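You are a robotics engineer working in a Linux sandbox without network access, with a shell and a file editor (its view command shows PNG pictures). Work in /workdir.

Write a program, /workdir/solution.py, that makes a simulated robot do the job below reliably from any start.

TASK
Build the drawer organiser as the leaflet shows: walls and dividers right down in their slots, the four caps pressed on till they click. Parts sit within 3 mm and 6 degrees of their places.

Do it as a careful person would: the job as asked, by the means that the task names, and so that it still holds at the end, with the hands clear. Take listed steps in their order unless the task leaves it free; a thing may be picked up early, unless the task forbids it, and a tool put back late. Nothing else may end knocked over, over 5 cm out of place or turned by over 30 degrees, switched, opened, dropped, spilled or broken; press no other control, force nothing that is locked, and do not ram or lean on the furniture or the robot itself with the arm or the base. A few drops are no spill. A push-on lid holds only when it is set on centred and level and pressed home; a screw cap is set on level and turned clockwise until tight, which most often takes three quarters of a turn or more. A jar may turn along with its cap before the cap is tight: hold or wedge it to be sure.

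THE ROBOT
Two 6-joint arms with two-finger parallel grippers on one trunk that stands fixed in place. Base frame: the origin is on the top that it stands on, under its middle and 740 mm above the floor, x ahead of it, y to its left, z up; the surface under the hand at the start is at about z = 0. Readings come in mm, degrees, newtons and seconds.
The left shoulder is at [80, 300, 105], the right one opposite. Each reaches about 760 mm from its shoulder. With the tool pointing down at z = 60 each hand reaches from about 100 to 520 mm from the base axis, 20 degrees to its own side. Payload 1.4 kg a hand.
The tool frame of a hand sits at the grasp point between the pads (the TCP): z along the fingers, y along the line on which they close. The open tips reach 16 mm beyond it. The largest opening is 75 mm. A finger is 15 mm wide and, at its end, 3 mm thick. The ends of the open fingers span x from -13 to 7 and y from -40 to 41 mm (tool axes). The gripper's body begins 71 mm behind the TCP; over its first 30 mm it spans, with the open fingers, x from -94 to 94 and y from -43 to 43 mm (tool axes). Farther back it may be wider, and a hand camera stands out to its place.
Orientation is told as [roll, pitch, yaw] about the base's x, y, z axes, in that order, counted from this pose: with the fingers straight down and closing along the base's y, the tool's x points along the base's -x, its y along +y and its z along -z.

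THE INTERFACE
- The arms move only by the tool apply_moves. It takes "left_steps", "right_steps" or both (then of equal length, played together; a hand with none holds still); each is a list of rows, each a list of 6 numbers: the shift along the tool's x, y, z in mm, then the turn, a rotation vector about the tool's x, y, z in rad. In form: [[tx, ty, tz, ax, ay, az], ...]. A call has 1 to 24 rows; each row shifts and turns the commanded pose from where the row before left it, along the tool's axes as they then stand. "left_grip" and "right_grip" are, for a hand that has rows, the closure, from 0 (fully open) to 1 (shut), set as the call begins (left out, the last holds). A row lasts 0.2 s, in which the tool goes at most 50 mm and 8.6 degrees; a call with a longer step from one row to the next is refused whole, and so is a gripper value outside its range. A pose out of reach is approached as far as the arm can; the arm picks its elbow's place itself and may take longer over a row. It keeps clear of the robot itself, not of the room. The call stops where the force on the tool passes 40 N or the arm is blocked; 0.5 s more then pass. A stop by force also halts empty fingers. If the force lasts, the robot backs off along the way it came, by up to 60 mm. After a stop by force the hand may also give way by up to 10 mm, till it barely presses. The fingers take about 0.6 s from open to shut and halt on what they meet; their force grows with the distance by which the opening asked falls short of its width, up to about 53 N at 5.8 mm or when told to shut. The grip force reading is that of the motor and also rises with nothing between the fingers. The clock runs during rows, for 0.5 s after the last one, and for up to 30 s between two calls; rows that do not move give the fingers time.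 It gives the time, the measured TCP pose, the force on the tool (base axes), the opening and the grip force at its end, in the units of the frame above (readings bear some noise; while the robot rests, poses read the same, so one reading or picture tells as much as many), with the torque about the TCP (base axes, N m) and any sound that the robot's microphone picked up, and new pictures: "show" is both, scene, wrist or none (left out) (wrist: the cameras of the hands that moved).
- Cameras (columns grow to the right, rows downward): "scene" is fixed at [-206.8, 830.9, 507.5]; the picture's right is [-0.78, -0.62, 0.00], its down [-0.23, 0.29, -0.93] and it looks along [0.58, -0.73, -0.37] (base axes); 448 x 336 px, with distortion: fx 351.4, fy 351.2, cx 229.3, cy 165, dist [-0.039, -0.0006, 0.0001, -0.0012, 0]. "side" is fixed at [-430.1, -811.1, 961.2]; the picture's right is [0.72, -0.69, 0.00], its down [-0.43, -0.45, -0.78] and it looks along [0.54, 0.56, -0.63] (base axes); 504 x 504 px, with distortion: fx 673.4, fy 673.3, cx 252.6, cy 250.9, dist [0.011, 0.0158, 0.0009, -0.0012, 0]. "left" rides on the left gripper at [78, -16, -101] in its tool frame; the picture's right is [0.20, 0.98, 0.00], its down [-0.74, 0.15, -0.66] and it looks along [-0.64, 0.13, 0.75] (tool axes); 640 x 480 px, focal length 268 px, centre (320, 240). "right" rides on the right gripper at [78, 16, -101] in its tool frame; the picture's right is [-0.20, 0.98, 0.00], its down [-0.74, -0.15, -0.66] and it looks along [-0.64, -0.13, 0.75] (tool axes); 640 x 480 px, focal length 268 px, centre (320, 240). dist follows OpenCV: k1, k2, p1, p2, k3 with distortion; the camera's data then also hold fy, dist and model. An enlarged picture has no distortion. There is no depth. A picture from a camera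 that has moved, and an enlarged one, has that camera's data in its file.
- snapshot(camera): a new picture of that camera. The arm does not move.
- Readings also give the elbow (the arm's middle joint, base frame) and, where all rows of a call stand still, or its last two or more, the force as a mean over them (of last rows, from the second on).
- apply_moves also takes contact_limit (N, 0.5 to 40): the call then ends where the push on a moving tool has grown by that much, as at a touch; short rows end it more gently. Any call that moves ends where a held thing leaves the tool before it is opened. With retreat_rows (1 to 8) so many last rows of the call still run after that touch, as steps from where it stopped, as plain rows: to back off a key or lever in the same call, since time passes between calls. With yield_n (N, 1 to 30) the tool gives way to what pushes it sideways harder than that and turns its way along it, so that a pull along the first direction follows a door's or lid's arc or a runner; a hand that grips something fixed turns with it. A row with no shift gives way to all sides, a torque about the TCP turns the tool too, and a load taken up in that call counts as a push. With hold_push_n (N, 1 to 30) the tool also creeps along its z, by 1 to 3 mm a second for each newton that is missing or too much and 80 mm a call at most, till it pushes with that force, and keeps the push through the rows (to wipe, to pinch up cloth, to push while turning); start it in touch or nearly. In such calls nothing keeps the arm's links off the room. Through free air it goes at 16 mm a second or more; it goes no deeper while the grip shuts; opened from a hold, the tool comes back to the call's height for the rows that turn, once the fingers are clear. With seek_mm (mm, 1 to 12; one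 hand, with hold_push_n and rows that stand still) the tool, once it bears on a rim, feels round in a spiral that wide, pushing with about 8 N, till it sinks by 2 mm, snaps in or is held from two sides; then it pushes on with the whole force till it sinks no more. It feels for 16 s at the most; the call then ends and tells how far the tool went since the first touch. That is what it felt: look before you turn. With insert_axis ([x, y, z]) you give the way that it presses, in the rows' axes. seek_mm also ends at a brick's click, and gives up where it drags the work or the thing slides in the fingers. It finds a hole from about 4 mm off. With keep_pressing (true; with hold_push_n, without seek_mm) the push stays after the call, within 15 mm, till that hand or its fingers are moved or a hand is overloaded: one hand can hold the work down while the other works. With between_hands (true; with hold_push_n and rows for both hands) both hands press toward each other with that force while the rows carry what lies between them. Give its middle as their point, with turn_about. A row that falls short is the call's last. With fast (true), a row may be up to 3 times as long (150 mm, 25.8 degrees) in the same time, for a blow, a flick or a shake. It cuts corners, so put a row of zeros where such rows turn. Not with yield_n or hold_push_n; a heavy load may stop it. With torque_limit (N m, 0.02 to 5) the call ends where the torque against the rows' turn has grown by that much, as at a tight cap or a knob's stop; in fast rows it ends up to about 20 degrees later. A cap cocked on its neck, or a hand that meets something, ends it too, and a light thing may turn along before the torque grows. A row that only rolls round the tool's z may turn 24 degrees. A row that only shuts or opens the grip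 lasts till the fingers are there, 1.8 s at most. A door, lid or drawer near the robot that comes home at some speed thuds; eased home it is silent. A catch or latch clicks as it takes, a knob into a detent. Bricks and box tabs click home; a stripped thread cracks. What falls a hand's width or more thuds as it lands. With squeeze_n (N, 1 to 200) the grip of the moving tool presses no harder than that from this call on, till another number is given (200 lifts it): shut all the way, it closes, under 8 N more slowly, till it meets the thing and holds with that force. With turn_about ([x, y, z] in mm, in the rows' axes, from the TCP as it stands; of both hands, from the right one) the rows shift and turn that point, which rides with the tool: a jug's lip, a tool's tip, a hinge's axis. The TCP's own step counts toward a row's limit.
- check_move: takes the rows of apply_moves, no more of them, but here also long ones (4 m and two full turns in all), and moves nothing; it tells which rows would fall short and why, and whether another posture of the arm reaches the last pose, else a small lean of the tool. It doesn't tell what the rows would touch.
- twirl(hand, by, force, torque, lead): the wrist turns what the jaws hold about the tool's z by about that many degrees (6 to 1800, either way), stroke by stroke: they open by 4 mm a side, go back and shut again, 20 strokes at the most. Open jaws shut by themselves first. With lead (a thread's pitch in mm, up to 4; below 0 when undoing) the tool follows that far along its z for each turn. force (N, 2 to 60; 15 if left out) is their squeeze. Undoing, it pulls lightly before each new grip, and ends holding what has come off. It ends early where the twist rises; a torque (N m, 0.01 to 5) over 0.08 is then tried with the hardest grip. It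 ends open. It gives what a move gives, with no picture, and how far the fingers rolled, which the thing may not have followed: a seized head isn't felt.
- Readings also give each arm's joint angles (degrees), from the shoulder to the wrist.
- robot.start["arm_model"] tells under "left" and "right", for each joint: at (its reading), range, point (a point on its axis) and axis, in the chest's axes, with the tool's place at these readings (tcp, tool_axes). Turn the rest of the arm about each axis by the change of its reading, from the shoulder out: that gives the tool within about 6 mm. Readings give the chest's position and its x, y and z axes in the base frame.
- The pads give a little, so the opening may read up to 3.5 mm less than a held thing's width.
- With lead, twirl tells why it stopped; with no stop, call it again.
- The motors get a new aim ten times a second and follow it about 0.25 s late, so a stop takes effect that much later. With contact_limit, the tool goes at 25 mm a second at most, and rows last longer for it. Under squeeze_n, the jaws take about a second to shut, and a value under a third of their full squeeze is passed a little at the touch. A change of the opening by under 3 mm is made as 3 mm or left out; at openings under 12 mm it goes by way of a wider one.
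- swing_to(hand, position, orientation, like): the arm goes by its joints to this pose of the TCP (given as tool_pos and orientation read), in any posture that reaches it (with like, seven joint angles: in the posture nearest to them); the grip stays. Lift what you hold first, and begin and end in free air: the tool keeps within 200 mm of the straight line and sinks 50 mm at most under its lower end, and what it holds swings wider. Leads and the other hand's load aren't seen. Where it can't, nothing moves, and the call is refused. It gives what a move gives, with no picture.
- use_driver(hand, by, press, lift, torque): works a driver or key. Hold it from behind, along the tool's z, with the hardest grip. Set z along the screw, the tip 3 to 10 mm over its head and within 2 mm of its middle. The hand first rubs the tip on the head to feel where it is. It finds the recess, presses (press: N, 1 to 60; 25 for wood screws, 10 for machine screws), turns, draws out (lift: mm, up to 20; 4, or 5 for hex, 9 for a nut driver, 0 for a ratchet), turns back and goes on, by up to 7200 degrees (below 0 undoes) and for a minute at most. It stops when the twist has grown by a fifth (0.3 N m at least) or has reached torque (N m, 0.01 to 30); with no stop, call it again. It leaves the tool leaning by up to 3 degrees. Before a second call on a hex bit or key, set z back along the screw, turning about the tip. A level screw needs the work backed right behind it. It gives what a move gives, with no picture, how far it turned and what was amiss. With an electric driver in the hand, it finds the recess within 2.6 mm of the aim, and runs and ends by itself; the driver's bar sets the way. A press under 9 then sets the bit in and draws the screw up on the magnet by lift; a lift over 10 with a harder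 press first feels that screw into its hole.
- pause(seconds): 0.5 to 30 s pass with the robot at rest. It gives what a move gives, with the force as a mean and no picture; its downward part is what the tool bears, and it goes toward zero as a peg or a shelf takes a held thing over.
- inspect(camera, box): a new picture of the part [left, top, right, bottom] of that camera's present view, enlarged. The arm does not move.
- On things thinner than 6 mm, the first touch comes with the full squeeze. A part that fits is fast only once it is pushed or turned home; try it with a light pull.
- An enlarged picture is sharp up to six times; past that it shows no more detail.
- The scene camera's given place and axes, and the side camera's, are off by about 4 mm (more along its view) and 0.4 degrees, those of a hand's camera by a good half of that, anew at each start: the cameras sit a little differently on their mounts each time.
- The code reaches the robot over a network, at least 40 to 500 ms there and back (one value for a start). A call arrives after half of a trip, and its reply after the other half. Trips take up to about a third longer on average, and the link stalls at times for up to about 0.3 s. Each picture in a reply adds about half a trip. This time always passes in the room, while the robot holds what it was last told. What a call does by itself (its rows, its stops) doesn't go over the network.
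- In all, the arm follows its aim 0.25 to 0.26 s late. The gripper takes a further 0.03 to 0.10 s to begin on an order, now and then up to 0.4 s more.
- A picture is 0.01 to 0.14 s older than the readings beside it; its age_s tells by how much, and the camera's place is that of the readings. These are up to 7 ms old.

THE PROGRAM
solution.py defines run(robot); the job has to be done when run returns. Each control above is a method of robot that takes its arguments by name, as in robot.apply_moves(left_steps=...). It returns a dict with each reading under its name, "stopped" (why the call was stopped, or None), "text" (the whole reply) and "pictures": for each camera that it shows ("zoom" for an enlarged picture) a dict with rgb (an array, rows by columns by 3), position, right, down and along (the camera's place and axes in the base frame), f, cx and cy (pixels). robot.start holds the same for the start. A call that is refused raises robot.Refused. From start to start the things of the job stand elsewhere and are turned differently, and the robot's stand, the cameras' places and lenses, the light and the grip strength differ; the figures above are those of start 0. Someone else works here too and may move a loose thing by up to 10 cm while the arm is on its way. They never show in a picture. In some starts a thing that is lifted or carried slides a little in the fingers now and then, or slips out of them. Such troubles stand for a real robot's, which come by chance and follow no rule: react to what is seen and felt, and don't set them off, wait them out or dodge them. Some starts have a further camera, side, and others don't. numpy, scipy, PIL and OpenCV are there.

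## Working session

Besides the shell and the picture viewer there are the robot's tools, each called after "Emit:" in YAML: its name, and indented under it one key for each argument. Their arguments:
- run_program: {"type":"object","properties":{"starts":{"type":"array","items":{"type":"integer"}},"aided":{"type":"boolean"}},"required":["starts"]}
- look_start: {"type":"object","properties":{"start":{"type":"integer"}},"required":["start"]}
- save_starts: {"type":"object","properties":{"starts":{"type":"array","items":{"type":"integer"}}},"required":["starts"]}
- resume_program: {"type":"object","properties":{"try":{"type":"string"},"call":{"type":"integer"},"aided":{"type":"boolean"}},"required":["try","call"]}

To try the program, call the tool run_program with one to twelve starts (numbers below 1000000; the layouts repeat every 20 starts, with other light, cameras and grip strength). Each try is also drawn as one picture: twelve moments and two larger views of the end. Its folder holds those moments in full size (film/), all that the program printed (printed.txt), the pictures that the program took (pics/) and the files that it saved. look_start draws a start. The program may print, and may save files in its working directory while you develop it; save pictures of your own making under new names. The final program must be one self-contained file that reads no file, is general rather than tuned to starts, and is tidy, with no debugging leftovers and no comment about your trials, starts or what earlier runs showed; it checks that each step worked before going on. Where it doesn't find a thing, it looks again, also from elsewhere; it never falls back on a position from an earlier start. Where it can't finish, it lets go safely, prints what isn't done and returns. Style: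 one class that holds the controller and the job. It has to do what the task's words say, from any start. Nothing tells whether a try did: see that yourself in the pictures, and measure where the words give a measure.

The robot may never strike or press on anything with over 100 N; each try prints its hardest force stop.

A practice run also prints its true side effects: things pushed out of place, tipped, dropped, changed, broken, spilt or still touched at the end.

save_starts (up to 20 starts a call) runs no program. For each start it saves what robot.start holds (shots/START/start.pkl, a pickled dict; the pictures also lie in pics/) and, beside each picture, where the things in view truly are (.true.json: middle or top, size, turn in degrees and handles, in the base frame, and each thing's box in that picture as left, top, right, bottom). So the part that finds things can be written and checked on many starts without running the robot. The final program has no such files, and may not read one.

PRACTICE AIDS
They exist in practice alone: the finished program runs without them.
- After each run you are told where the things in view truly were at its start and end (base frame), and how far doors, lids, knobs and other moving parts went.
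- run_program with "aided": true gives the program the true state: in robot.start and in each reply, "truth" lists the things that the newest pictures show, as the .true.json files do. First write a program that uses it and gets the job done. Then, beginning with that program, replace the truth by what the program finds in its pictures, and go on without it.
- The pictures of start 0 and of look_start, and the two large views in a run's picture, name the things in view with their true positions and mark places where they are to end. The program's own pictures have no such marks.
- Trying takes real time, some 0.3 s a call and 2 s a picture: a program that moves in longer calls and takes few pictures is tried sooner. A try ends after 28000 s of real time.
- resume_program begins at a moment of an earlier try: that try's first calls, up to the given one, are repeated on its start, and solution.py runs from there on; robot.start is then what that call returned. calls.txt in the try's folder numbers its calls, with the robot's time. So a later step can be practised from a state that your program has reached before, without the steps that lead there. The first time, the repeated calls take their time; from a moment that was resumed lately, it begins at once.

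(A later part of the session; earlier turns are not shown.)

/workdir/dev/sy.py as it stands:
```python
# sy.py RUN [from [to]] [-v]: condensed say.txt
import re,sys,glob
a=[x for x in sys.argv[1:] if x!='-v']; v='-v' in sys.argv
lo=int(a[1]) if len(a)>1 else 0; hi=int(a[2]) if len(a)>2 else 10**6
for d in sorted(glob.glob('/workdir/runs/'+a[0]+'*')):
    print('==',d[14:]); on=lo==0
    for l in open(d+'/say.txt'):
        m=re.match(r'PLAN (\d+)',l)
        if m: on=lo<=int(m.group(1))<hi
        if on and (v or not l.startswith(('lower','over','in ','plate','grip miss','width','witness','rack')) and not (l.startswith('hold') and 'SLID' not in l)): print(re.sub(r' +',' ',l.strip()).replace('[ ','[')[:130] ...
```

```bash
cd /workdir/dev; cat src/f_motion.py; cat src/e_state.py
```

```text
    # -----------------------------------------------------------------------------------------
    # Moving

    def send(self, hand, commands=(), still=0, opening=None, **options):
        """Plays commanded poses, then some still rows; returns whether all of it ran."""
        arm = self.arms[hand]
        path = [arm.command]
        for goal in commands:
            start, step = path[-1], untwist(inverse(path[-1]) @ goal)
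            count = int(max(norm(step[:3]) / 45, norm(step[3:]) / .14)) + 1
            path.extend(start @ twist(np.outer(np.arange(1, count + 1) / count, step)))
        path = np.array(path + path[-1:] * still)
        rows = untwist(inverse(path[:-1]) @ path[1:])
        if opening is not None:
            options[hand + "_grip"] = float(np.clip(1 - opening / 75, 0, 1))
        for first in range(0, len(rows), 24):
            reply = self.robot.apply_moves(**{hand + "_steps": rows[first:first + 24].tolist()}, **options)
            self.take_readings(reply)
            if reply["stopped"] or "out of reach" in reply["text"]:
                arm.command = tool_reading(reply, hand)
                return False
        arm.command = path[-1]
        return True

    def take_readings(self, reply):
        self.reply = reply  # dev
        self.snaps += "snap" in reply["text"]
        for hand, arm in self.arms.items():
            self.note_joints(hand, solve_joints(hand, tool_reading(reply, hand)))
            arm.opening = reply[hand + "_grip_width"]

    def send_joints(self, hand, joints, **options):
        return self.send(hand, links(hand, np.clip(joints, JOINT_LOW, JOINT_HIGH))[-1], **options)

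    def line(self, hand, goal, pace=15, **options):
        """Moves the tool straight to goal, by pace mm a row."""
        start = self.tool(hand)
        step = untwist(inverse(start) @ goal)
        count = int(max(norm(step[:3]), 200 * norm(step[3:])) / pace) + 1
        tools = start @ twist(np.outer(np.arange(1, count + 1) / count, step))
        joints = self.joints_for(hand, tools)
        joints += FRICTION * np.tanh((joints - self.arms[hand].joints) / .3)
        reached = np.cumprod(self.leeway(hand, tools) > min(0, self.leeway(hand, start)) - 3) > 0
        return reached[0] and self.send_joints(hand, joints[reached], **options) and reached[-1]

    def miss(self, hand, goal, points):
        """How far points, given in the tool's frame, are from where the pose goal puts them."""
        return carry(self.tool(hand), points) - carry(goal, points)

    def settle(self, hand, goal, points, sideways=.5, upright=1.5, tries=5):
        """Works against the joints' friction until the points are near enough to their aims."""
        arm = self.arms[hand]
        for _ in range(tries):
            miss = self.miss(hand, goal, points)
            if norm(miss[:, :2]).max() < sideways and np.abs(miss[:, 2]).max() < upright:
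                return True
            aim = self.joints_for(hand, goal)
            lead = np.clip(solve_joints(hand, arm.command) - arm.joints, -.8, .8)
            way = np.sign(aim - arm.joints) * (np.abs(aim - arm.joints) > .12)
            lead += way * np.maximum(0, FRICTION / 2 - way * lead)
            if not self.send_joints(hand, [aim + lead]):
                break
        return False

    def room(self, *without, bottom=True, built=False):
        """Everything on the table but these parts; if built, with the organiser at its full size."""
        organiser = [(SITE if built else self.assembly, self.bottom())] if bottom else []
        loose = [(part.shape, part.pose) for part in self.parts
                 if part.state == "loose" and not any(part is other for other in without)]
        return make_room([*organiser, (ROBOT, EYE), *self.racks, *self.fixtures, *loose])

    def bulk(self, hand, opening):
        """Spheres round the hand and what it holds."""
        spheres, part = hand_spheres(hand, opening), self.arms[hand].part
        if part:
            points = carry(part.hold, part.shape.points[::2])
            spheres = np.vstack([spheres, np.c_[points, np.ones(len(points))]])
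        return spheres

    def body(self, hand, bare=False):
        """Spheres round this arm's links and hand as they stand and, unless bare, what it holds."""
        frames = self.frames(hand)
        corners = np.array([frame[:3, 3] for frame in frames[1:5]])
        bones = np.linspace(corners[:-1], corners[1:], 7).reshape(-1, 3)
        spheres = (hand_spheres if bare else self.bulk)(hand, self.arms[hand].opening)
        return np.vstack([np.c_[bones, np.full(len(bones), 42)],
                          np.c_[carry(frames[-1], spheres[:, :3]), spheres[:, 3]]])

    def route(self, hand, goal, opening):
        """A path of joint angles to goal that keeps clear of everything known, or None."""
        start, room, other = self.arms[hand].joints, self.room(), self.body(OTHER[hand])
        spheres = self.bulk(hand, max(opening, self.arms[hand].opening))
        errors, foot = self.joint_errors(hand, goal), self.foot(hand)
        wrist = np.array([(0, 0, z, 45) for z in (0, 40, 80)])
        forearm = np.array([(0, 0, z, 42) for z in np.linspace(0, FOREARM, 7)])

        def gaps(joints):
            frames = links(hand, joints + errors)
            tools = foot @ frames[-1]
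            return (tools, (carry(tools, spheres[:, :3])[..., 2] - spheres[:, 3]).min(1),
                    np.min([clearance(room, tools, spheres, enough=20),
                            clearance(room, foot @ frames[4], wrist, enough=20),
                            sphere_gaps(other, tools, spheres),
                            sphere_gaps(other, foot @ frames[2], forearm)], 0))

        def path_through(corners):
            path = []
            for a, b in zip(corners, corners[1:]):
                count = int(np.abs((b - a) * [1.6, 1.6, 1.3, 1, 1, .7]).max() / 1.5) + 1
                path.extend(a + np.outer(np.arange(1, count + 1) / count, b - a))

        ends, end_heights, end_gaps = gaps(np.array([start, goal]))
        raise_by = np.array([0, -1, 0, 0, 0, 0])
        plans = [[start + a * raise_by, goal + b * raise_by]
                 for a, b in sorted(product((0, 7, 15, 26), repeat=2), key=sum)]
        for _ in range(150):
            a, b = (end + self.random.uniform(4, 24) * raise_by
                    + self.random.normal(size=6) * [2, 3, 5, 5, 3, 3] for end in (start, goal))
            between = (a + b) / 2 + self.random.normal(size=6) * [12, 8, 12, 12, 12, 25] + 8 * raise_by
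            plans.append(list(np.clip([a, between, b], JOINT_LOW + 3, JOINT_HIGH - 3)))
        for floor, plan in product((CLUTTER + 18, 0), plans):
            path = path_through([start, *plan, goal])
            for stride in (6, 1):
                tools, height, gap = gaps(path[::stride])
                away = norm(tools[:, None, :3, 3] - ends[:, :3, 3]) + 2 * angle_between(tools[:, None], ends)
                beyond = np.maximum(away - 60, 0)
                if ((gap < np.minimum(16, (end_gaps - 1.5 + .2 * beyond).min(1))).any()
                        or (height < np.minimum(floor, (end_heights - 2 + .4 * beyond).min(1))).any()):
                    break
            else:
                return path
        return None

    def travel(self, hand, goal, opening=None):
        """Goes to these joint angles by a free path; the other arm makes way if it is empty."""
        arm = self.arms[hand]
        if np.abs(goal - REST * MIRROR[hand]).max() > 1 and not self.arms[OTHER[hand]].part:
            self.rest(OTHER[hand])
        leeway = self.leeway(hand, self.tool(hand, goal))
        path = self.route(hand, goal, opening or arm.opening) if leeway > -1 else None
        if path is None:
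            return False
        marks = [0]
        for index in range(len(path)):
            ramp = min(len(marks), 1 + (len(path) - index) // 3, 5)
            if index - marks[-1] >= ramp or index == len(path) - 1:
                marks.append(index)
        # Fingers that still reach round something don't move until they are away from it.
        late = opening is not None and any(
            clearance(self.room(), self.tool(hand)[None], hand_spheres(hand, width))[0] < 6
            for width in (opening, arm.opening))
        if not self.send_joints(hand, path[marks[1:]], still=1, opening=None if late else opening):
            return False
        if late:
            self.send(hand, still=3, opening=opening)
        # Clear of their stops, what the joints miss by beyond friction is an error in the reckoned command.
        if leeway > 4:
            arm.command = links(hand, arm.joints - .85 * np.clip(arm.joints - goal, -.7, .7))[-1]
        return True

    def rest(self, hand):
        if np.abs(self.arms[hand].joints - REST * MIRROR[hand]).max() > 3:
            self.travel(hand, REST * MIRROR[hand])

    def press(self, hand, stages, point, **options):
        """Goes through stages of (pose, force, rows), leaning on the soft joints so as to push
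        down with each force at point, which is given in the tool's frame."""
        path = [solve_joints(hand, self.arms[hand].command)]
        for goal, force, rows in stages:
            aim = self.joints_for(hand, goal)
            aim += FRICTION * np.tanh((aim - self.arms[hand].joints) / .3)
            levers = jacobian(self.frames(hand, aim), carry(goal, point[None])[0])[:3] / RAD / 1000
            step = aim + levers[2] * -force / STIFFNESS - path[-1]
            path.extend(path[-1] + np.outer(np.arange(1, rows + 1) / rows, step))
        return self.send_joints(hand, path[1:], **options)


def make_part(kind, T, state="loose"):
    """state is loose, held, placed or lost; hold is the part's pose in the tool's frame, and
    place that in the bottom's."""
    return Record(kind=kind, shape=SHAPES[kind], pose=T, state=state, hold=None, place=None,
                  sure=True, checked=False, sought=False, clicked=False, failures=0, pushes=0)


class Builder:
    """Keeps track of the arms and the parts, and does the job."""

    def __init__(self, robot):
        self.robot = robot
        self.random = np.random.default_rng(0)
        self.arms = {}
        for index, hand in enumerate(SIDE):
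            reading = tool_reading(robot.start, hand)
            joints = solve_joints(hand, reading)
            self.arms[hand] = Record(command=reading, home=joints, joints=joints, play=np.zeros(6),
                                     opening=robot.start[hand + "_grip_width"], tint=None, part=None,
                                     slots=np.arange(36) + 36 * index)
        # The filter's state: both arms' calibrations, then the bottom's x, y and yaw.
        self.state = np.zeros(75)
        self.doubt = np.diag(np.r_[ARM_DOUBT, ARM_DOUBT, 0, 0, 0] ** 2)
        self.parts = []
        self.racks = []
        self.fixtures = []
        self.assembly = SHAPES["bottom"]
        self.aim = None
        self.shaken = False
        self.snaps = 0

    # -----------------------------------------------------------------------------------------
    # Where the hands truly are

    def joint_errors(self, hand, joints):
        arm = self.arms[hand]
        state = self.state[arm.slots]
        return (state[OFFSET] + state[SAG] * weight_levers(hand, joints) + state[PLAY] * arm.play
                + state[LOCAL])

    def foot(self, hand):
        state = self.state[self.arms[hand].slots][FOOT]
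        return twist(state * [1, 1, 1, RAD, RAD, RAD], np.array([60, 300 * SIDE[hand], 0]))

    def frames(self, hand, joints=None):
        joints = self.arms[hand].joints if joints is None else joints
        foot = self.foot(hand)
        return [foot @ frame for frame in links(hand, joints + self.joint_errors(hand, joints))]

    def tool(self, hand, joints=None):
        return self.frames(hand, joints)[-1]

    def mount(self, hand):
        return CAMERA[hand] @ twist(self.state[self.arms[hand].slots][MOUNT] * [1, 1, 1, RAD, RAD, RAD])

    def joints_for(self, hand, tool):
        """The joint readings at which the tool truly has this pose."""
        joints = solve_joints(hand, inverse(self.foot(hand)) @ tool)
        return joints - self.joint_errors(hand, joints)

    def bottom(self):
        x, y, yaw = self.state[-3:]
        return shift(x, y) @ turn("z", yaw)

    def note_joints(self, hand, joints):
        """Follows the backlash, and lets the local part of the calibration fade with travel."""
        arm = self.arms[hand]
        travel, arm.joints = joints - arm.joints, joints
        arm.play = np.clip(arm.play + travel / .1, -1, 1)
        slots, fade = arm.slots[LOCAL], np.exp(-np.abs(travel) / 8)
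        self.state[slots] *= fade
        self.doubt[slots] *= fade[:, None]
        self.doubt[:, slots] *= fade
        self.doubt[slots, slots] += (1 - fade ** 2) * ARM_DOUBT[LOCAL] ** 2

    def unsettle(self, distance, degrees):
        """Allows for the bottom having been moved."""
        self.doubt[-3:, -3:] += np.diag([distance, distance, degrees]) ** 2

    def sensitivity(self, hand):
        """How the bottom seems to twist about its middle, seen from this hand, per unit of state."""
        arm, frames = self.arms[hand], self.frames(hand)
        middle = middle_of(self.assembly, self.bottom())
        joints = jacobian(frames, middle)
        out = np.zeros((6, len(self.state)))
        out[:, arm.slots] = -np.hstack([
            joints, joints * weight_levers(hand, arm.joints), joints * arm.play, joints,
            screws(frames[-1] @ self.mount(hand), middle), screws(shift(60, 300 * SIDE[hand]), middle)])
        out[:, -3:] = screws(shift(*self.state[-3:-1]), middle)[:, [0, 1, 5]]
        return out, middle

    def calibrate(self, views):
        """Updates the filter from views of the assembly, all taken where one hand now stands;
        returns whether it shows in them."""
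        hand = views[0].hand
        slope, middle = self.sensitivity(hand)
        floor = doubts(.1, .1, .1, .02, .02, .02) ** 2
        spread = np.linalg.cholesky(slope @ self.doubt @ slope.T + floor)
        start, size = self.bottom(), norm(norm(spread[:3])) + 150 * norm(norm(spread[3:]))
        if size > 4:
            trials = twist(self.random.normal(size=(3000, 6)) @ spread.T, middle) @ start
            start = climb(lambda poses, slack: support(views, self.assembly, poses, slack),
                          trials, self.assembly.middle, spread / 2, size / 5, brood=100, rounds=8)[0][0]
        fit = max((refine(views, self.assembly, start, spread, self.in_hands(), reaches)
                   for reaches in ((6, 4, 3, 2, 2), (14, 10, 7, 5, 3, 2, 2))), key=lambda fit: fit.quality)
        say("calibrate", hand, float(fit.quality), fit.count)
        if fit.count < 25 or fit.quality < .4:
            return False
        seen = inverse(views[0].pose) @ fit.pose
        weight = np.linalg.solve(np.eye(6) + fit.information @ floor, fit.information)
        before, mounts = self.state.copy(), {hand: self.mount(hand) for hand in SIDE}
        for _ in range(3):
            slope, middle = self.sensitivity(hand)
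            miss = untwist(self.tool(hand) @ self.mount(hand) @ seen @ inverse(self.bottom()), middle)
            gain = self.doubt @ slope.T @ np.linalg.solve(
                np.eye(6) + weight @ slope @ self.doubt @ slope.T, weight)
            self.state = before + gain @ (miss + slope @ (self.state - before))
        self.doubt = self.doubt - gain @ slope @ self.doubt
        self.doubt = (self.doubt + self.doubt.T) / 2
        for view in views:
            view.pose = self.camera(hand)
        for hand, arm in self.arms.items():
            if arm.part:
                arm.part.hold = self.mount(hand) @ inverse(mounts[hand]) @ arm.part.hold
        return True

    def in_hands(self):
        return [(arm.part.shape, self.tool(hand) @ arm.part.hold)
                for hand, arm in self.arms.items() if arm.part]

    def spot_bottom(self, view):
        """A rough pose of the bottom from its colour, or None."""
        colours = chroma(view)
        ground = on_level(view, np.dstack(np.meshgrid(range(640), range(480))), 12)
        area = (view.free > 0) & (np.abs(ground[..., :2] - [380, -50]) < [280, 380]).all(-1)
        wood = np.percentile(colours[area], 40, axis=0)
        colours -= wood
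        mask = np.uint8(area & (colours[..., 1] > .25) & (np.abs(colours[..., 0] + .15) < .4))
        count, labels, stats, _ = cv2.connectedComponentsWithStats(
            cv2.morphologyEx(mask, cv2.MORPH_OPEN, np.ones((9, 9))))
        if count < 2 or stats[1:, 4].max() < 6000:
            return None
        mask = labels == 1 + stats[1:, 4].argmax()
        layer = soften(view, mask, 4)
        rim = SHAPES["bottom"].points[:240:3] * [1, 1, 0] + [0, 0, 12]
        x, y = (ground[mask][:, :2].mean(0) + self.random.normal(size=(3000, 2)) * 40).T
        poses, scores = climb(
            lambda poses, _: cover([view], [layer], rim * [.9, .87, 1], poses)
            - cover([view], [layer], rim * [1.1, 1.13, 1], poses),
            shift(x, y) @ turn("z", self.random.uniform(-90, 90, 3000)),
            np.zeros(3), doubts(15, 15, 0, 0, 0, 6), 0)
        return poses[0] if scores[0] > .45 else None

    def place_bottom(self, hand, T):
        """Starts the bottom's pose afresh from where this hand sees it."""
        self.state[-3:] = T[0, 3], T[1, 3], np.degrees(np.arctan2(T[1, 0], T[0, 0]))
        slope = self.sensitivity(hand)[0][[0, 1, 5]]
        follow = np.eye(len(self.state))
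        follow[-3:] = np.c_[-np.linalg.solve(slope[:, -3:], slope[:, :-3]), np.zeros((3, 3))]
        self.doubt = follow @ self.doubt @ follow.T
        self.unsettle(5, 2)
```

```bash
cd /workdir/dev; cat src/j_job.py
```

```text
    # -----------------------------------------------------------------------------------------
    # Gripping and letting go

    def holding(self, hand):
        """Whether the hand still has its part; one that it has lost is marked so."""
        arm, part = self.arms[hand], self.arms[hand].part
        if part and abs(arm.opening + .9 - widths(part.kind, inverse(part.hold))) > 2.5:
            say("LOST", part.kind, float(arm.opening), middle_of(part.shape, self.whereabouts(part)))
            part.pose, part.state, part.sought = self.whereabouts(part), "lost", False
            arm.part, self.shaken = None, True
            self.line(hand, shift(z=STAND_OFF) @ self.tool(hand), pace=7)
        return arm.part is not None

    def free_opening(self, hand, tools, width, most, room):
        """The opening, up to most over this width, that leaves the fingers space on both sides."""
        return width + max(range(11, most + 1, 3), key=lambda spare: spare / 100 + min(
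            spare / 2, clearance(room, tools, hand_spheres(hand, width + spare), False).min()))

    def grip(self, hand, part, grasp):
        """Closes the hand on a loose part, or on one in the other hand; returns whether it has it."""
        arm, width, loose = self.arms[hand], widths(part.kind, grasp), part.state == "loose"
        expected = self.whereabouts(part)
        goal = expected @ grasp
        way = way_out(goal) if loose else -goal[:3, 2]
        back = pose(position=np.outer((0, 10, 22, STAND_OFF), way)) @ goal
        opening = self.free_opening(hand, back, width, 20 if loose else 11, self.room(part))
        if not self.travel(hand, self.joints_for(hand, back[-1]), opening):
            return False
        if not loose and not self.holding(OTHER[hand]):
            return False
        if not self.sight(hand, part) and not part.failures:
            part.sure = False
            return False
        if apart(part.shape, part.pose, expected) > 7:
            return False
        goal, tip = part.pose @ grasp, np.array([[0, 0, 12]])
        if self.line(hand, shift(*way * 16) @ goal, pace=10):
            self.settle(hand, shift(*way * 16) @ goal, tip, 2, 3)
            if self.line(hand, goal, pace=6):
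                self.settle(hand, goal, tip, 1, .8)
                say("grip miss", self.miss(hand, goal, tip))
                self.send(hand, still=6, opening=0)
        say("width", float(arm.opening))
        hold = inverse(self.tool(hand)) @ part.pose
        if abs(arm.opening + .9 - width) > 1:
            self.let_go(hand, part, hold)
            part.sure = False
            return False
        arm.part, part.state, part.hold, part.checked = part, "held", squared(hold, part.shape), False
        return True

    def retreat(self, hand, part, hold, ways):
        """Tool poses along the first of these ways that the arm can follow freely, up to where
        the fingers can shut clear of the part."""
        tool, room, options = self.tool(hand), self.room(part), []
        own = make_room([(part.shape, tool @ hold)])
        ajar = hand_spheres(hand, widths(part.kind, inverse(hold)) + 11)
        for way in ways:
            steps = pose(position=np.outer(np.arange(0, 100, 6), way)) @ tool
            steps = steps[:7 + clearance(own, steps[6:], hand_spheres(hand, 0), False, 10).argmax()]
            ease = min(3, self.leeway(hand, steps).min() - 2, clearance(room, steps[2:], ajar).min(),
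                       clearance(own, steps[2:], ajar).min())
            options.append((ease - len(options) / 10, steps))
        return max(options, key=lambda option: option[0])[1]

    def let_go(self, hand, part, hold):
        """Takes the strain off the joints, opens and draws back until the part is left behind.
        Unless the other hand has it, the fingers then shut to feel that it hasn't come along."""
        arm, passed = self.arms[hand], self.arms[OTHER[hand]].part is part
        self.send_joints(hand, [arm.joints])
        arm.part, tool = None, self.tool(hand)
        fan = tool @ turn("y", (0, 25, -25, 50, -50, 70, -70)) @ inverse(tool)
        steps = self.retreat(hand, part, hold, [-tool[:3, 2]] if passed else fan[:, :3, :3] @ way_out(tool))
        opening = self.free_opening(hand, steps, widths(part.kind, inverse(hold)),
                                    11 if passed else 32, self.room(part))
        self.send(hand, still=3, opening=opening)
        for further in (0, 2, 4):
            self.line(hand, shift(*further * (steps[1] - steps[0])[:3, 3]) @ steps[-1], pace=7, still=1)
            if passed or self.send(hand, still=4, opening=0) and arm.opening < 3:
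                return
            say("CAME ALONG", float(arm.opening))
            self.shaken = True
            self.send(hand, still=4, opening=opening)

    def pick_up(self, hand, part, grasp):
        if not self.grip(hand, part, grasp):
            return False
        points, rise = carry(part.pose, part.shape.points), STAND_OFF
        if self.over_bottom(points.mean(0)) and part.kind != "post":
            rise = max(rise, CLUTTER - points[:, 2].min())
        self.line(hand, shift(z=rise) @ self.tool(hand), pace=7, still=1)
        return True

    def bring(self, hand, T, spare=0):
        """Carries the held part to this pose, or up to spare higher; returns whether it got there."""
        goal = T @ inverse(self.arms[hand].part.hold)
        goal = shift(z=spare * (self.leeway(hand, shift(z=spare) @ goal) > 3)) @ goal
        arrived = self.travel(hand, self.joints_for(hand, goal))
        return self.holding(hand) and arrived

    def set_down(self, hand, T):
        """Stands the held part free, to be gripped anew."""
        part = self.arms[hand].part
        if not (self.bring(hand, shift(z=20) @ T, 10) and self.check_hold(hand, self.witness(hand))):
            return False
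        goal, feet = T @ inverse(part.hold), carry(part.hold, FEET[part.kind])
        if clearance(self.room(), goal[None], hand_spheres(hand, 36))[0] < 0:
            return False
        if not self.line(hand, shift(z=4) @ goal, pace=6):
            return False
        self.settle(hand, shift(z=3) @ goal, np.vstack([feet, feet + 60 * part.hold[:3, 2]]), 1.5, 1.5)
        self.press(hand, [(shift(z=-3) @ goal, 0, 5)], feet.mean(0))
        if not self.holding(hand):
            return False
        part.pose = shift(*self.miss(hand, goal, feet).mean(0) * [1, 1, 0]) @ T
        part.state, part.sure = "loose", True
        self.let_go(hand, part, part.hold)
        return True

    def lay_down(self, hand):
        """Lays the held part on a free spot of the table, however it then comes to rest."""
        part, draw, spheres = self.arms[hand].part, self.random.uniform, self.bulk(hand, 50)
        tools = (shift(draw(200, 500, 6000), draw(-400, 400, 6000)) @ turn("z", draw(-180, 180, 6000))
                 @ turn("y", draw(-60, 40, 6000)) @ turn("x", draw(-60, 60, 6000)) @ DOWN)
        tools = shift(z=1 - clearance(make_room([]), tools, spheres, enough=200)) @ tools
        tools = tools[np.minimum(self.leeway(hand, tools), self.leeway(hand, shift(z=40) @ tools)) > 6]
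        cost = (middle_of(part.shape, tools @ part.hold)[:, 2]
                - clearance(self.room(built=True), tools, spheres, False, 60))
        for goal in tools[np.argsort(cost)[:8]]:
            if self.holding(hand) and self.travel(hand, self.joints_for(hand, shift(z=40) @ goal)):
                self.line(hand, goal, pace=6)
                break
        if self.holding(hand):
            part.pose, part.state, part.sure, part.failures = self.whereabouts(part), "loose", False, 1
            self.let_go(hand, part, part.hold)

    def hand_over(self, giver, T, grasp):
        part, taker = self.arms[giver].part, OTHER[giver]
        before = part.hold
        if not self.bring(giver, T):
            return False
        if not self.check_hold(giver, False):
            self.check_hold(giver, self.witness(giver))
        if not self.holding(giver) or apart(part.shape, part.hold, before) > 3:
            return False
        if not self.grip(taker, part, grasp):
            return False
        self.let_go(giver, part, before)
        self.rest(giver)
        return True

    def take_aim(self, hand, careful):
        """Sees where the bottom and the held part are; returns whether both are sure."""
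        if not careful and self.follow_bottom(hand) and self.check_hold(hand, False):
            return True
        witnessed = self.witness(hand)
        seen = witnessed and self.follow_bottom(OTHER[hand])
        seen = self.follow_bottom(hand, seen) or seen
        return bool(seen) and self.holding(hand) and self.check_hold(hand, witnessed)

    def put(self, hand, place):
        """Puts the held part into its place and lets go; returns whether it went in."""
        part, snaps = self.arms[hand].part, self.snaps
        above = place @ shift(z=MOUTHS[part.kind][0] + 12)
        for attempt in range(3):
            expected = self.bottom() @ above @ inverse(part.hold)
            if not self.bring(hand, self.bottom() @ above, 4 if part.kind in SMALL else 12):
                return False
            if not self.take_aim(hand, attempt or part.failures or part.kind in SMALL):
                return False
            if apart(part.shape, self.bottom() @ above, expected @ part.hold) > 10:
                return False
            if self.insert(hand, place, attempt + 3 * part.failures) and self.holding(hand):
                self.let_go(hand, part, part.hold)
                self.note_placed(part, place)
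                part.clicked = self.snaps > snaps
                return True
            self.shaken = True
            if not self.holding(hand):
                return False
            rise = above[2, 3] - place[2, 3] - self.feet(hand, place)[:, 2].min()
            self.send_joints(hand, [self.arms[hand].joints])
            self.line(hand, shift(z=rise) @ self.tool(hand), pace=4)
            if not self.holding(hand):
                return False
        return False

    def note_placed(self, part, place):
        """Adds a part to the assembly or, with no place, takes it out."""
        part.state, part.place = "loose" if place is None else "placed", place
        self.assembly = joined([(SHAPES["bottom"], EYE)] + [(other.shape, other.place) for other in self.parts
                                                            if other.state == "placed"])
        self.unsettle(.5, .2)

    # -----------------------------------------------------------------------------------------
    # Working with shut fingertips

    def hover_over(self, top, way=np.zeros(3), room=None):
        """Takes a hand's shut fingertips over the point top, so that they can come down there and go
        on by way through the room. Returns the hand, its pose at top and the lowest point, or None."""
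        draw = self.random.uniform
        turns = (turn("z", draw(-180, 180, 4000)) @ turn("y", draw(-60, 35, 4000))
                 @ turn("x", draw(-30, 30, 4000)) @ DOWN)
        tips = np.array([(x, y, 16) for x in (-6, 4.5) for y in (-2.5, 2.5)])
        shares = np.exp(-carry(turns, tips - tips.mean(0))[..., 2] / .6)
        shares /= shares.sum(1, keepdims=True)
        points = shares @ tips
        vague = (shares * norm(tips - points[:, None])).sum(1)
        tools, choices = shift(*top) @ turns @ pose(position=-points), []
        for hand in SIDE:
            keep = np.all([self.leeway(hand, shift(*step) @ tools) > 6
                           for step in (way, way * 0, (0, 0, 18))], 0)
            for share in np.linspace(0, 1, 1 + int(norm(way) / 10)):
                onward = shift(*share * way + [0, 0, 5]) @ tools[keep]
                keep[keep] = clearance(room if share else self.room(), onward, hand_spheres(hand, 0)) > 2
            for index in np.flatnonzero(keep)[:250]:
                levers = jacobian(self.frames(hand, self.joints_for(hand, tools[index])), top)[2] / RAD / 1000
                give = 30 * np.abs(levers / STIFFNESS)
                choices.append((give.max() + .3 * norm(give) + .5 * vague[index], hand, index))
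        for _, hand, index in sorted(choices)[:3]:
            if self.travel(hand, self.joints_for(hand, shift(z=16) @ tools[index]), 0):
                say("tip", hand, float(_), float(vague[index]))
                return hand, tools[index], points[index]
        return None

    def push_home(self, part, spot, forces):
        """Presses on a spot of a placed part, harder and harder until it clicks."""
        before, snaps = self.bottom(), self.snaps
        part.pushes += 1
        reach = self.hover_over(carry(before @ part.place, spot[None])[0])
        if reach is None:
            return
        hand, goal, point = reach
        self.follow_bottom(hand)
        goal = self.bottom() @ inverse(before) @ goal
        if self.line(hand, shift(z=4) @ goal, pace=5):
            self.settle(hand, shift(z=4) @ goal, point[None], 1, 2)
            self.press(hand, [(goal, 3, 3)], point)
            for force in forces:
                if self.snaps > snaps or not self.press(hand, [(goal, force, 4 if force < 30 else 1)], point):
                    break
                say("push", hand, force, self.miss(hand, goal, point[None]), np.array(self.reply[hand + "_force"]))
            self.press(hand, [(goal, 0, 4)], point)
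        self.line(hand, shift(z=25) @ goal, pace=6)
        part.clicked |= self.snaps > snaps

    def press_cap(self, cap):
        self.push_home(cap, np.r_[2 * DITHER[cap.pushes], 10], (18, 27, 36, 44))

    def free_ways(self, shape, T, room, longest):
        """Random ways along which a thing can slide without meeting anything."""
        draw, spheres = self.random.uniform, dots(shape)
        ways = (turn("z", draw(0, 360, 900)) @ shift(15 * (longest / 15) ** draw(0, 1, 900)))[:, :3, 3]
        least = min(clearance(room, shift(z=3) @ T[None], spheres, False)[0] - 1, 2)
        for share in np.linspace(1, 0, int(longest / 12), endpoint=False):
            poses = pose(position=share * ways + [0, 0, 3]) @ T
            ways = ways[clearance(room, poses, spheres, False, 3) > least]
        return ways[:70]

    def slide(self, shape, T, way, room):
        """Pushes a thing along from behind; returns the way that it seems to have gone, or None if
        no hand could get at it."""
        middle, ahead = middle_of(shape, T), way / norm(way)
        middle[2] = min(middle[2], carry(T, shape.points)[:, 2].min() + 8)
        behind = middle - np.outer(np.arange(220), ahead)
        gaps = gaps_at(make_room([(shape, T)]), behind)
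        touch, start = (behind[np.flatnonzero(gaps < gap).max(initial=0)] for gap in (3, 13))
        reach = self.hover_over(start - [0, 0, 3], touch - start + way, room)
        if reach is None:
            return None
        hand, goal, point = reach[0], shift(z=3) @ reach[1], reach[2][None]
        length, asked, gone = norm(touch - start + way), 0, 0
        if self.line(hand, goal, pace=5):
            self.settle(hand, goal, point, 2, 1)
            # The harder the thing resists, the farther the fingers trail their command.
            while gone < length - 3 and asked - gone < 14 + shape.radius / 7:
                asked += min(18, length - gone)
                if not self.line(hand, shift(*asked * ahead) @ goal, pace=4):
                    break
                gone = self.miss(hand, goal, point)[0] @ ahead
        say("NUDGE", shape.radius, way, float(length), float(asked), float(gone))
        self.line(hand, shift(*-6 * ahead + [0, 0, STAND_OFF]) @ self.tool(hand), pace=6)
        return ahead * max(norm(way) - length + gone, 0)

    def grip_costs(self, part, poses, room):
        """What each grasp costs each hand with the part in each of these poses."""
        grasps = GRASPS[part.kind]
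        return grasps.cost + np.array([self.effort(hand, part.kind, poses, grasps.poses, room, STAND_OFF)
                                       for hand in SIDE])

    def nudge(self, part):
        """Pushes a part that no hand can use as it lies towards a spot where one can grip it."""
        room = self.room(part)
        ways = self.free_ways(part.shape, part.pose, room, 280)
        poses = pose(position=ways) @ part.pose
        cost = self.grip_costs(part, poses, self.room(part, built=True)).min((0, 2), initial=25)
        for way in ways[np.argsort(cost + norm(ways) / 40 + norm(poses[:, :3, 3] - [330, 0, 0]) / 25)[:25]]:
            gone = self.slide(part.shape, part.pose, way * min(1, 90 / norm(way)), room)
            if gone is not None:
                part.pose = shift(*gone) @ part.pose
                return

    def draw_bottom(self):
        """Slides the bottom nearer if a wall's place is at the end of the arms' reach."""
        def worst(way):
            (kind, place), moved = far[0], inverse(self.bottom()) @ shift(*way) @ self.bottom()
            return min(self.hardship(kind, moved @ place, False), 12)

        far = sorted(self.open_places(STEPS[1]), key=lambda item: -(self.bottom() @ item[1])[0, 3])[:1]
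        now = worst(np.zeros(3)) if far else 0
        if now < 3:
            return
        carried = [part for part in self.parts if part.state == "loose"
                   and self.over_bottom(middle_of(part.shape, part.pose))]
        room = self.room(*carried, bottom=False)
        ways = self.free_ways(self.assembly, self.bottom(), room, 46)
        cost = np.array([worst(way) + way[0] / 200 + norm(way) / 80 for way in ways])
        for index in np.argsort(cost)[:8]:
            gone = self.slide(self.assembly, self.bottom(), ways[index], room) if cost[index] < now else None
            if gone is not None:
                self.state[-3:-1] += gone[:2]
                self.unsettle(8, 4)
                for part in carried:
                    part.pose, part.sure = shift(*gone) @ part.pose, False
                self.view_assembly()
                return

    # -----------------------------------------------------------------------------------------
    # The job

    def open_places(self, kinds):
        return [(kind, place) for kind in kinds for place in PLACES[kind] if not any(
            norm(part.place[:3, 3] - place[:3, 3]) < 1 for part in self.all_of(kind, "placed"))]

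    def next_step(self):
        return next((kinds for kinds in STEPS if self.open_places(kinds)), None)

    def hardship(self, kind, place, bottom=True):
        """What it costs the better hand to put a part into this place."""
        grasps, room = GRASPS[kind], self.room(*self.parts, bottom=bottom)
        return min((grasps.cost + self.seat_effort(hand, kind, place, grasps.poses, room)).min()
                   for hand in SIDE)

    def choose_direction(self):
        """Turns the bottom's frame half round if the notched panels are easier to bring that way."""
        costs = []
        for _ in range(2):
            self.state[-1] += 180
            costs.append(sum(min(self.plan(self.all_of(kind, "loose")[0], place).cost, 50)
                             for kind in ("long wall", "long divider") for place in PLACES[kind]))
        say("direction", np.array(costs))
        self.state[-1] += 180 * (costs[0] < costs[1])

    def in_the_way(self):
        """The loose parts that lie where the organiser is to stand, or too near to be gripped later."""
        site, parts = make_room([(SITE, self.bottom())]), []
        for part in self.parts:
            if part.state == "loose" and part.failures < 5 and not self.in_rack(part):
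                gap = clearance(site, part.pose[None], dots(part.shape), False)[0]
                if gap < 4 or (gap < 35 and part.kind == "cap" and np.isinf(
                        self.grip_costs(part, part.pose[None], self.room(part, built=True))).all()):
                    parts.append(part)
        return parts

    def move_aside(self, part):
        """Takes a part that isn't needed yet to a free spot."""
        costs = self.grip_costs(part, part.pose[None], self.room(part))[:, 0]
        costs += self.random.uniform(0, 2, costs.shape) * part.failures
        side, grasp = np.unravel_index(costs.argmin(), costs.shape)
        hand, failures = list(SIDE)[side], part.failures
        say("ASIDE", self.robot.n, part.kind, part.pose[:3, 3], float(costs.min()))
        if np.isinf(costs.min()):
            self.nudge(part)
        elif self.pick_up(hand, part, GRASPS[part.kind].poses[grasp]):
            self.lay_down(hand)
        part.sure, part.failures = False, failures + 1

    def make_sure(self, part):
        """Examines a loose part. One that doesn't show, or is still doubtful after failed moves,
        counts as lost."""
        fit = self.examine(part, part.pose)
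        found = fit and (fit.sure or part.sought or part.failures < 2)
        part.state, part.pose = ("loose", fit.pose) if found else ("lost", part.pose)
        part.sure, part.sought = True, False

    def look_again(self, kind):
        """Brings what is known of the parts of this kind up to date."""
        for part in self.all_of(kind, "loose"):
            spare = any(other.sure for other in self.all_of(kind, "loose"))
            if not part.sure and (part.failures or not spare):
                self.make_sure(part)
        lost = self.all_of(kind, "lost")
        if lost and not (all(part.sought for part in lost) and self.all_of(kind, "loose")):
            below = middle_of(SHAPES[kind], lost[0].pose) * [1, 1, 0] + [0, 0, 30]
            self.find_lost(kind, self.look_round(5) + self.look_at(below, 130, count=4))
        # A part that slipped from the fingers may have fallen into its place.
        for part, (_, place) in product(self.all_of(kind, "loose"), self.open_places([kind])):
            gaps = apart(part.shape, self.bottom() @ place @ ALIKE[kind], part.pose)
            if gaps.min() < 4:
                self.note_placed(part, place @ ALIKE[kind][gaps.argmin()])

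    def choose(self, kinds, parts):
        """The plan for the hardest open place that one of these parts can be brought to, or None."""
        places = sorted(self.open_places(kinds), key=lambda item: -self.hardship(*item))
        places.sort(key=lambda item: not (parts[0].state == "held" and item[1] is self.aim))
        best = Record(cost=np.inf)
        for care, (kind, place) in product((1, .3), places):
            for part in parts:
                if part.kind == kind and best.cost > 4.5:
                    plan = self.plan(part, place, care)
                    if plan.cost < best.cost:
                        best, best.part, self.aim = plan, part, place
            if best.cost < np.inf:
                return best
        return None

    def advance(self, kinds):
        """Makes one move towards filling a place of these kinds."""
        holder = [hand for hand in SIDE if self.holding(hand)]
        for kind in () if holder else kinds:
            self.look_again(kind)
        strays = [] if holder else self.in_the_way()
        if strays and not strays[-1].sure:
            return self.make_sure(strays[-1])
        if len(strays) > 1 or strays and strays[0].kind not in kinds:
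            return self.move_aside(strays[-1])
        loose = strays or [part for kind in kinds for part in self.all_of(kind, "loose")]
        parts = [self.arms[hand].part for hand in holder] or [part for part in loose if part.sure]
        if not parts:
            return
        plan = self.choose(kinds, parts)
        if holder and (plan is None or parts[0].failures > 3):
            say("LAY DOWN", self.robot.n)
            return self.lay_down(holder[0])
        if plan is None:
            part = min(loose, key=lambda part: (part.sure, part.failures))
            if part.sure and part.failures and self.in_rack(part):
                self.draw_bottom()
            elif part.sure and part.failures:
                self.nudge(part)
            part.sure, part.failures = False, part.failures + 1
            return
        part = plan.part
        say("PLAN", self.robot.n, part.kind, part.state, part.pose[:3, 3].round(), "->", self.aim[:2, 3], plan.hand, plan.move, float(plan.cost), clock())
        if not holder:
            done = self.pick_up(plan.hand, part, plan.grasp)
        elif plan.move == "put":
            done = self.put(plan.hand, plan.goal)
        elif plan.move == "set down":
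            done = self.set_down(plan.hand, plan.goal)
        else:
            done = self.hand_over(plan.hand, plan.goal, plan.next_grasp)
        part.failures = 0 if done else part.failures + 1
        failed(self, done)
        if part.state == "placed" and part.kind == "cap" and not part.clicked:
            self.press_cap(part)

    def view_assembly(self, part=None):
        """Two views of the whole assembly, or of one part of it."""
        views = []
        for hand in [*SIDE] * 2:
            middle, distance = self.bottom()[:3, 3] + [0, 0, 60], 280
            if part:
                middle, distance = middle_of(part.shape, self.whereabouts(part)), 150 + part.shape.radius
            if len(views) < 2 and self.go_to_see(hand, middle, views, 1, distance):
                view = self.follow_bottom(hand, bool(views))
                if view and part:
                    view = self.view(hand, middle + (part.shape.radius + 15) * COMPASS)
                if view:
                    view.seen_from = inverse(self.bottom()) @ view.pose
                    views.append(view)
        for view in views:
            view.pose = self.bottom() @ view.seen_from
        return views

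    def review(self):
        """Checks that every placed part sits right down. One that doesn't is pressed, and at last
        counts as loose again. Returns whether all was well."""
        views, well, self.shaken = self.view_assembly(), True, False
        if not views:
            raise RuntimeError("the bottom was lost from sight")
        fits = [(part, self.check_seat(part, views)) for part in self.parts if part.state == "placed"]
        for part, fit in fits:
            if fit.quality < .4 or fit.heights.max() > 2:
                fit = self.check_seat(part, self.view_assembly(part) or views)
            gone, high = fit.quality < .25 and fit.count > 20, fit.heights.max() > 2.2
            if gone or high and part.pushes > 2:
                say("UNSEATED", part.kind)
                self.note_placed(part, None)
                part.pose, part.sure, part.failures, part.pushes, part.clicked = fit.pose, False, 1, 0, False
            elif part.kind == "cap" and not part.clicked and part.pushes < 5:
                self.press_cap(part)
            elif high:
                say("HIGH", part.kind)
                foot, top = FEET[part.kind][fit.heights.argmax()], part.shape.solids[0, 1, 2]
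                self.push_home(part, np.array([.7 * foot[0], 0, top + fit.heights.max()]), (8, 15))
            else:
                continue
            well = False
        return well

    def build(self):
        self.get_bearings()
        self.survey()
        self.draw_bottom()
        self.choose_direction()
        idle = 0
        while idle < PATIENCE:
            kinds, placed = self.next_step(), sum(part.state == "placed" for part in self.parts)
            if kinds:
                checkpoint(self, kinds[0][:4] + kinds[0][-4:])
                self.advance(kinds)
            elif self.review():
                return
            idle = 0 if sum(part.state == "placed" for part in self.parts) > placed else idle + 1
            empty = not any(self.holding(hand) for hand in SIDE)
            if empty and self.next_step() and (self.shaken or self.next_step() != kinds):
                self.review()
        raise RuntimeError("no progress after many tries")

    def stand_back(self):
        """Lays down whatever is still held and takes both hands clear."""
        for hand in SIDE:
            if self.holding(hand):
                self.lay_down(hand)
        for hand in SIDE:
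            self.rest(hand)

    def run(self):
        for stage in (self.build, self.stand_back):
            try:
                stage()
            except Exception as trouble:
                say("TRACE", __import__("traceback").format_exc())
                print("Stopped:", trouble)
        undone = [kind for kind, _ in self.open_places(PLACES)]
        undone += ["click of a cap" for cap in self.all_of("cap", "placed") if not cap.clicked]
        print("Not done: " + ", ".join(undone) if undone else "The organiser is built.")


def run(robot):
    Builder(robot).run()
```

```bash
cd /workdir/dev; python3 sy.py 043_start240 205 245 -v | cut -c1-220 | tail -60; sed -n 215,240p ../runs/043_start240/calls.txt | cut -c1-200
```

```text
== 043_start240
PLAN 219 post loose [384. 228. 19.] -> [-123. 88.] left put 1.25 t6 cpu27 mb411
FAILED 222
PLAN 222 post loose [384. 228. 19.] -> [-123. 88.] left put 1.28 t7 cpu27 mb411
FAILED 224
PLAN 224 post loose [384. 228. 19.] -> [-123. 88.] left put 2.10 t7 cpu27 mb411
FAILED 226
PLAN 226 post loose [384. 228. 19.] -> [-123. 88.] left put 1.70 t7 cpu27 mb411
FAILED 228
PLAN 228 post loose [384. 228. 19.] -> [-123. 88.] left put 1.52 t7 cpu27 mb411
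FAILED 230
PLAN 230 post loose [384. 228. 19.] -> [-123. 88.] left put 1.84 t7 cpu27 mb411
FAILED 232
PLAN 232 post loose [384. 228. 19.] -> [-123. 88.] left put 2.51 t7 cpu27 mb411
FAILED 234
PLAN 234 post loose [384. 228. 19.] -> [-123. 88.] left put 2.08 t7 cpu28 mb411
FAILED 236
PLAN 236 post loose [384. 228. 19.] -> [-123. 88.] left put 3.41 t7 cpu28 mb411
FAILED 238
TRACE Traceback (most recent call last):
File "solution.py", line 2431, in run
stage()
~~~~~^^
File "solution.py", line 2411, in build
self.advance(kinds)
~~~~~~~~~~~~^^^^^^^
File "solution.py", line 2353, in advance
failed(self, done)
~~~~~~^^^^^^^^^^^^
File "solution.py", line 2497, in failed
if FAILS[0]>=MAXFAIL: raise RuntimeError('too many failures (dev)')
^^^^^^^^^^^^^^^^^^^^^^^^^^^^^^^^^^^^^^^^^^^^^
RuntimeError: too many failures (dev)

checkpoint end 241 t7 cpu28 mb411
215 527.7 s apply_moves
216 528.7 s apply_moves
217 530.3 s apply_moves
218 532.9 s apply_moves
219 534.8 s apply_moves
220 540.5 s apply_moves
221 542.2 s apply_moves
222 543.8 s apply_moves
223 545.0 s apply_moves
224 546.0 s apply_moves
225 547.1 s apply_moves
226 548.0 s apply_moves
227 549.1 s apply_moves
228 550.1 s apply_moves
229 551.2 s apply_moves
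230 552.2 s apply_moves
231 553.2 s apply_moves
232 554.2 s apply_moves
233 555.3 s apply_moves
234 556.3 s apply_moves
235 557.4 s apply_moves
236 558.4 s apply_moves
237 559.4 s apply_moves
238 560.5 s apply_moves
239 566.1 s apply_moves
240 569.5 s apply_moves
```

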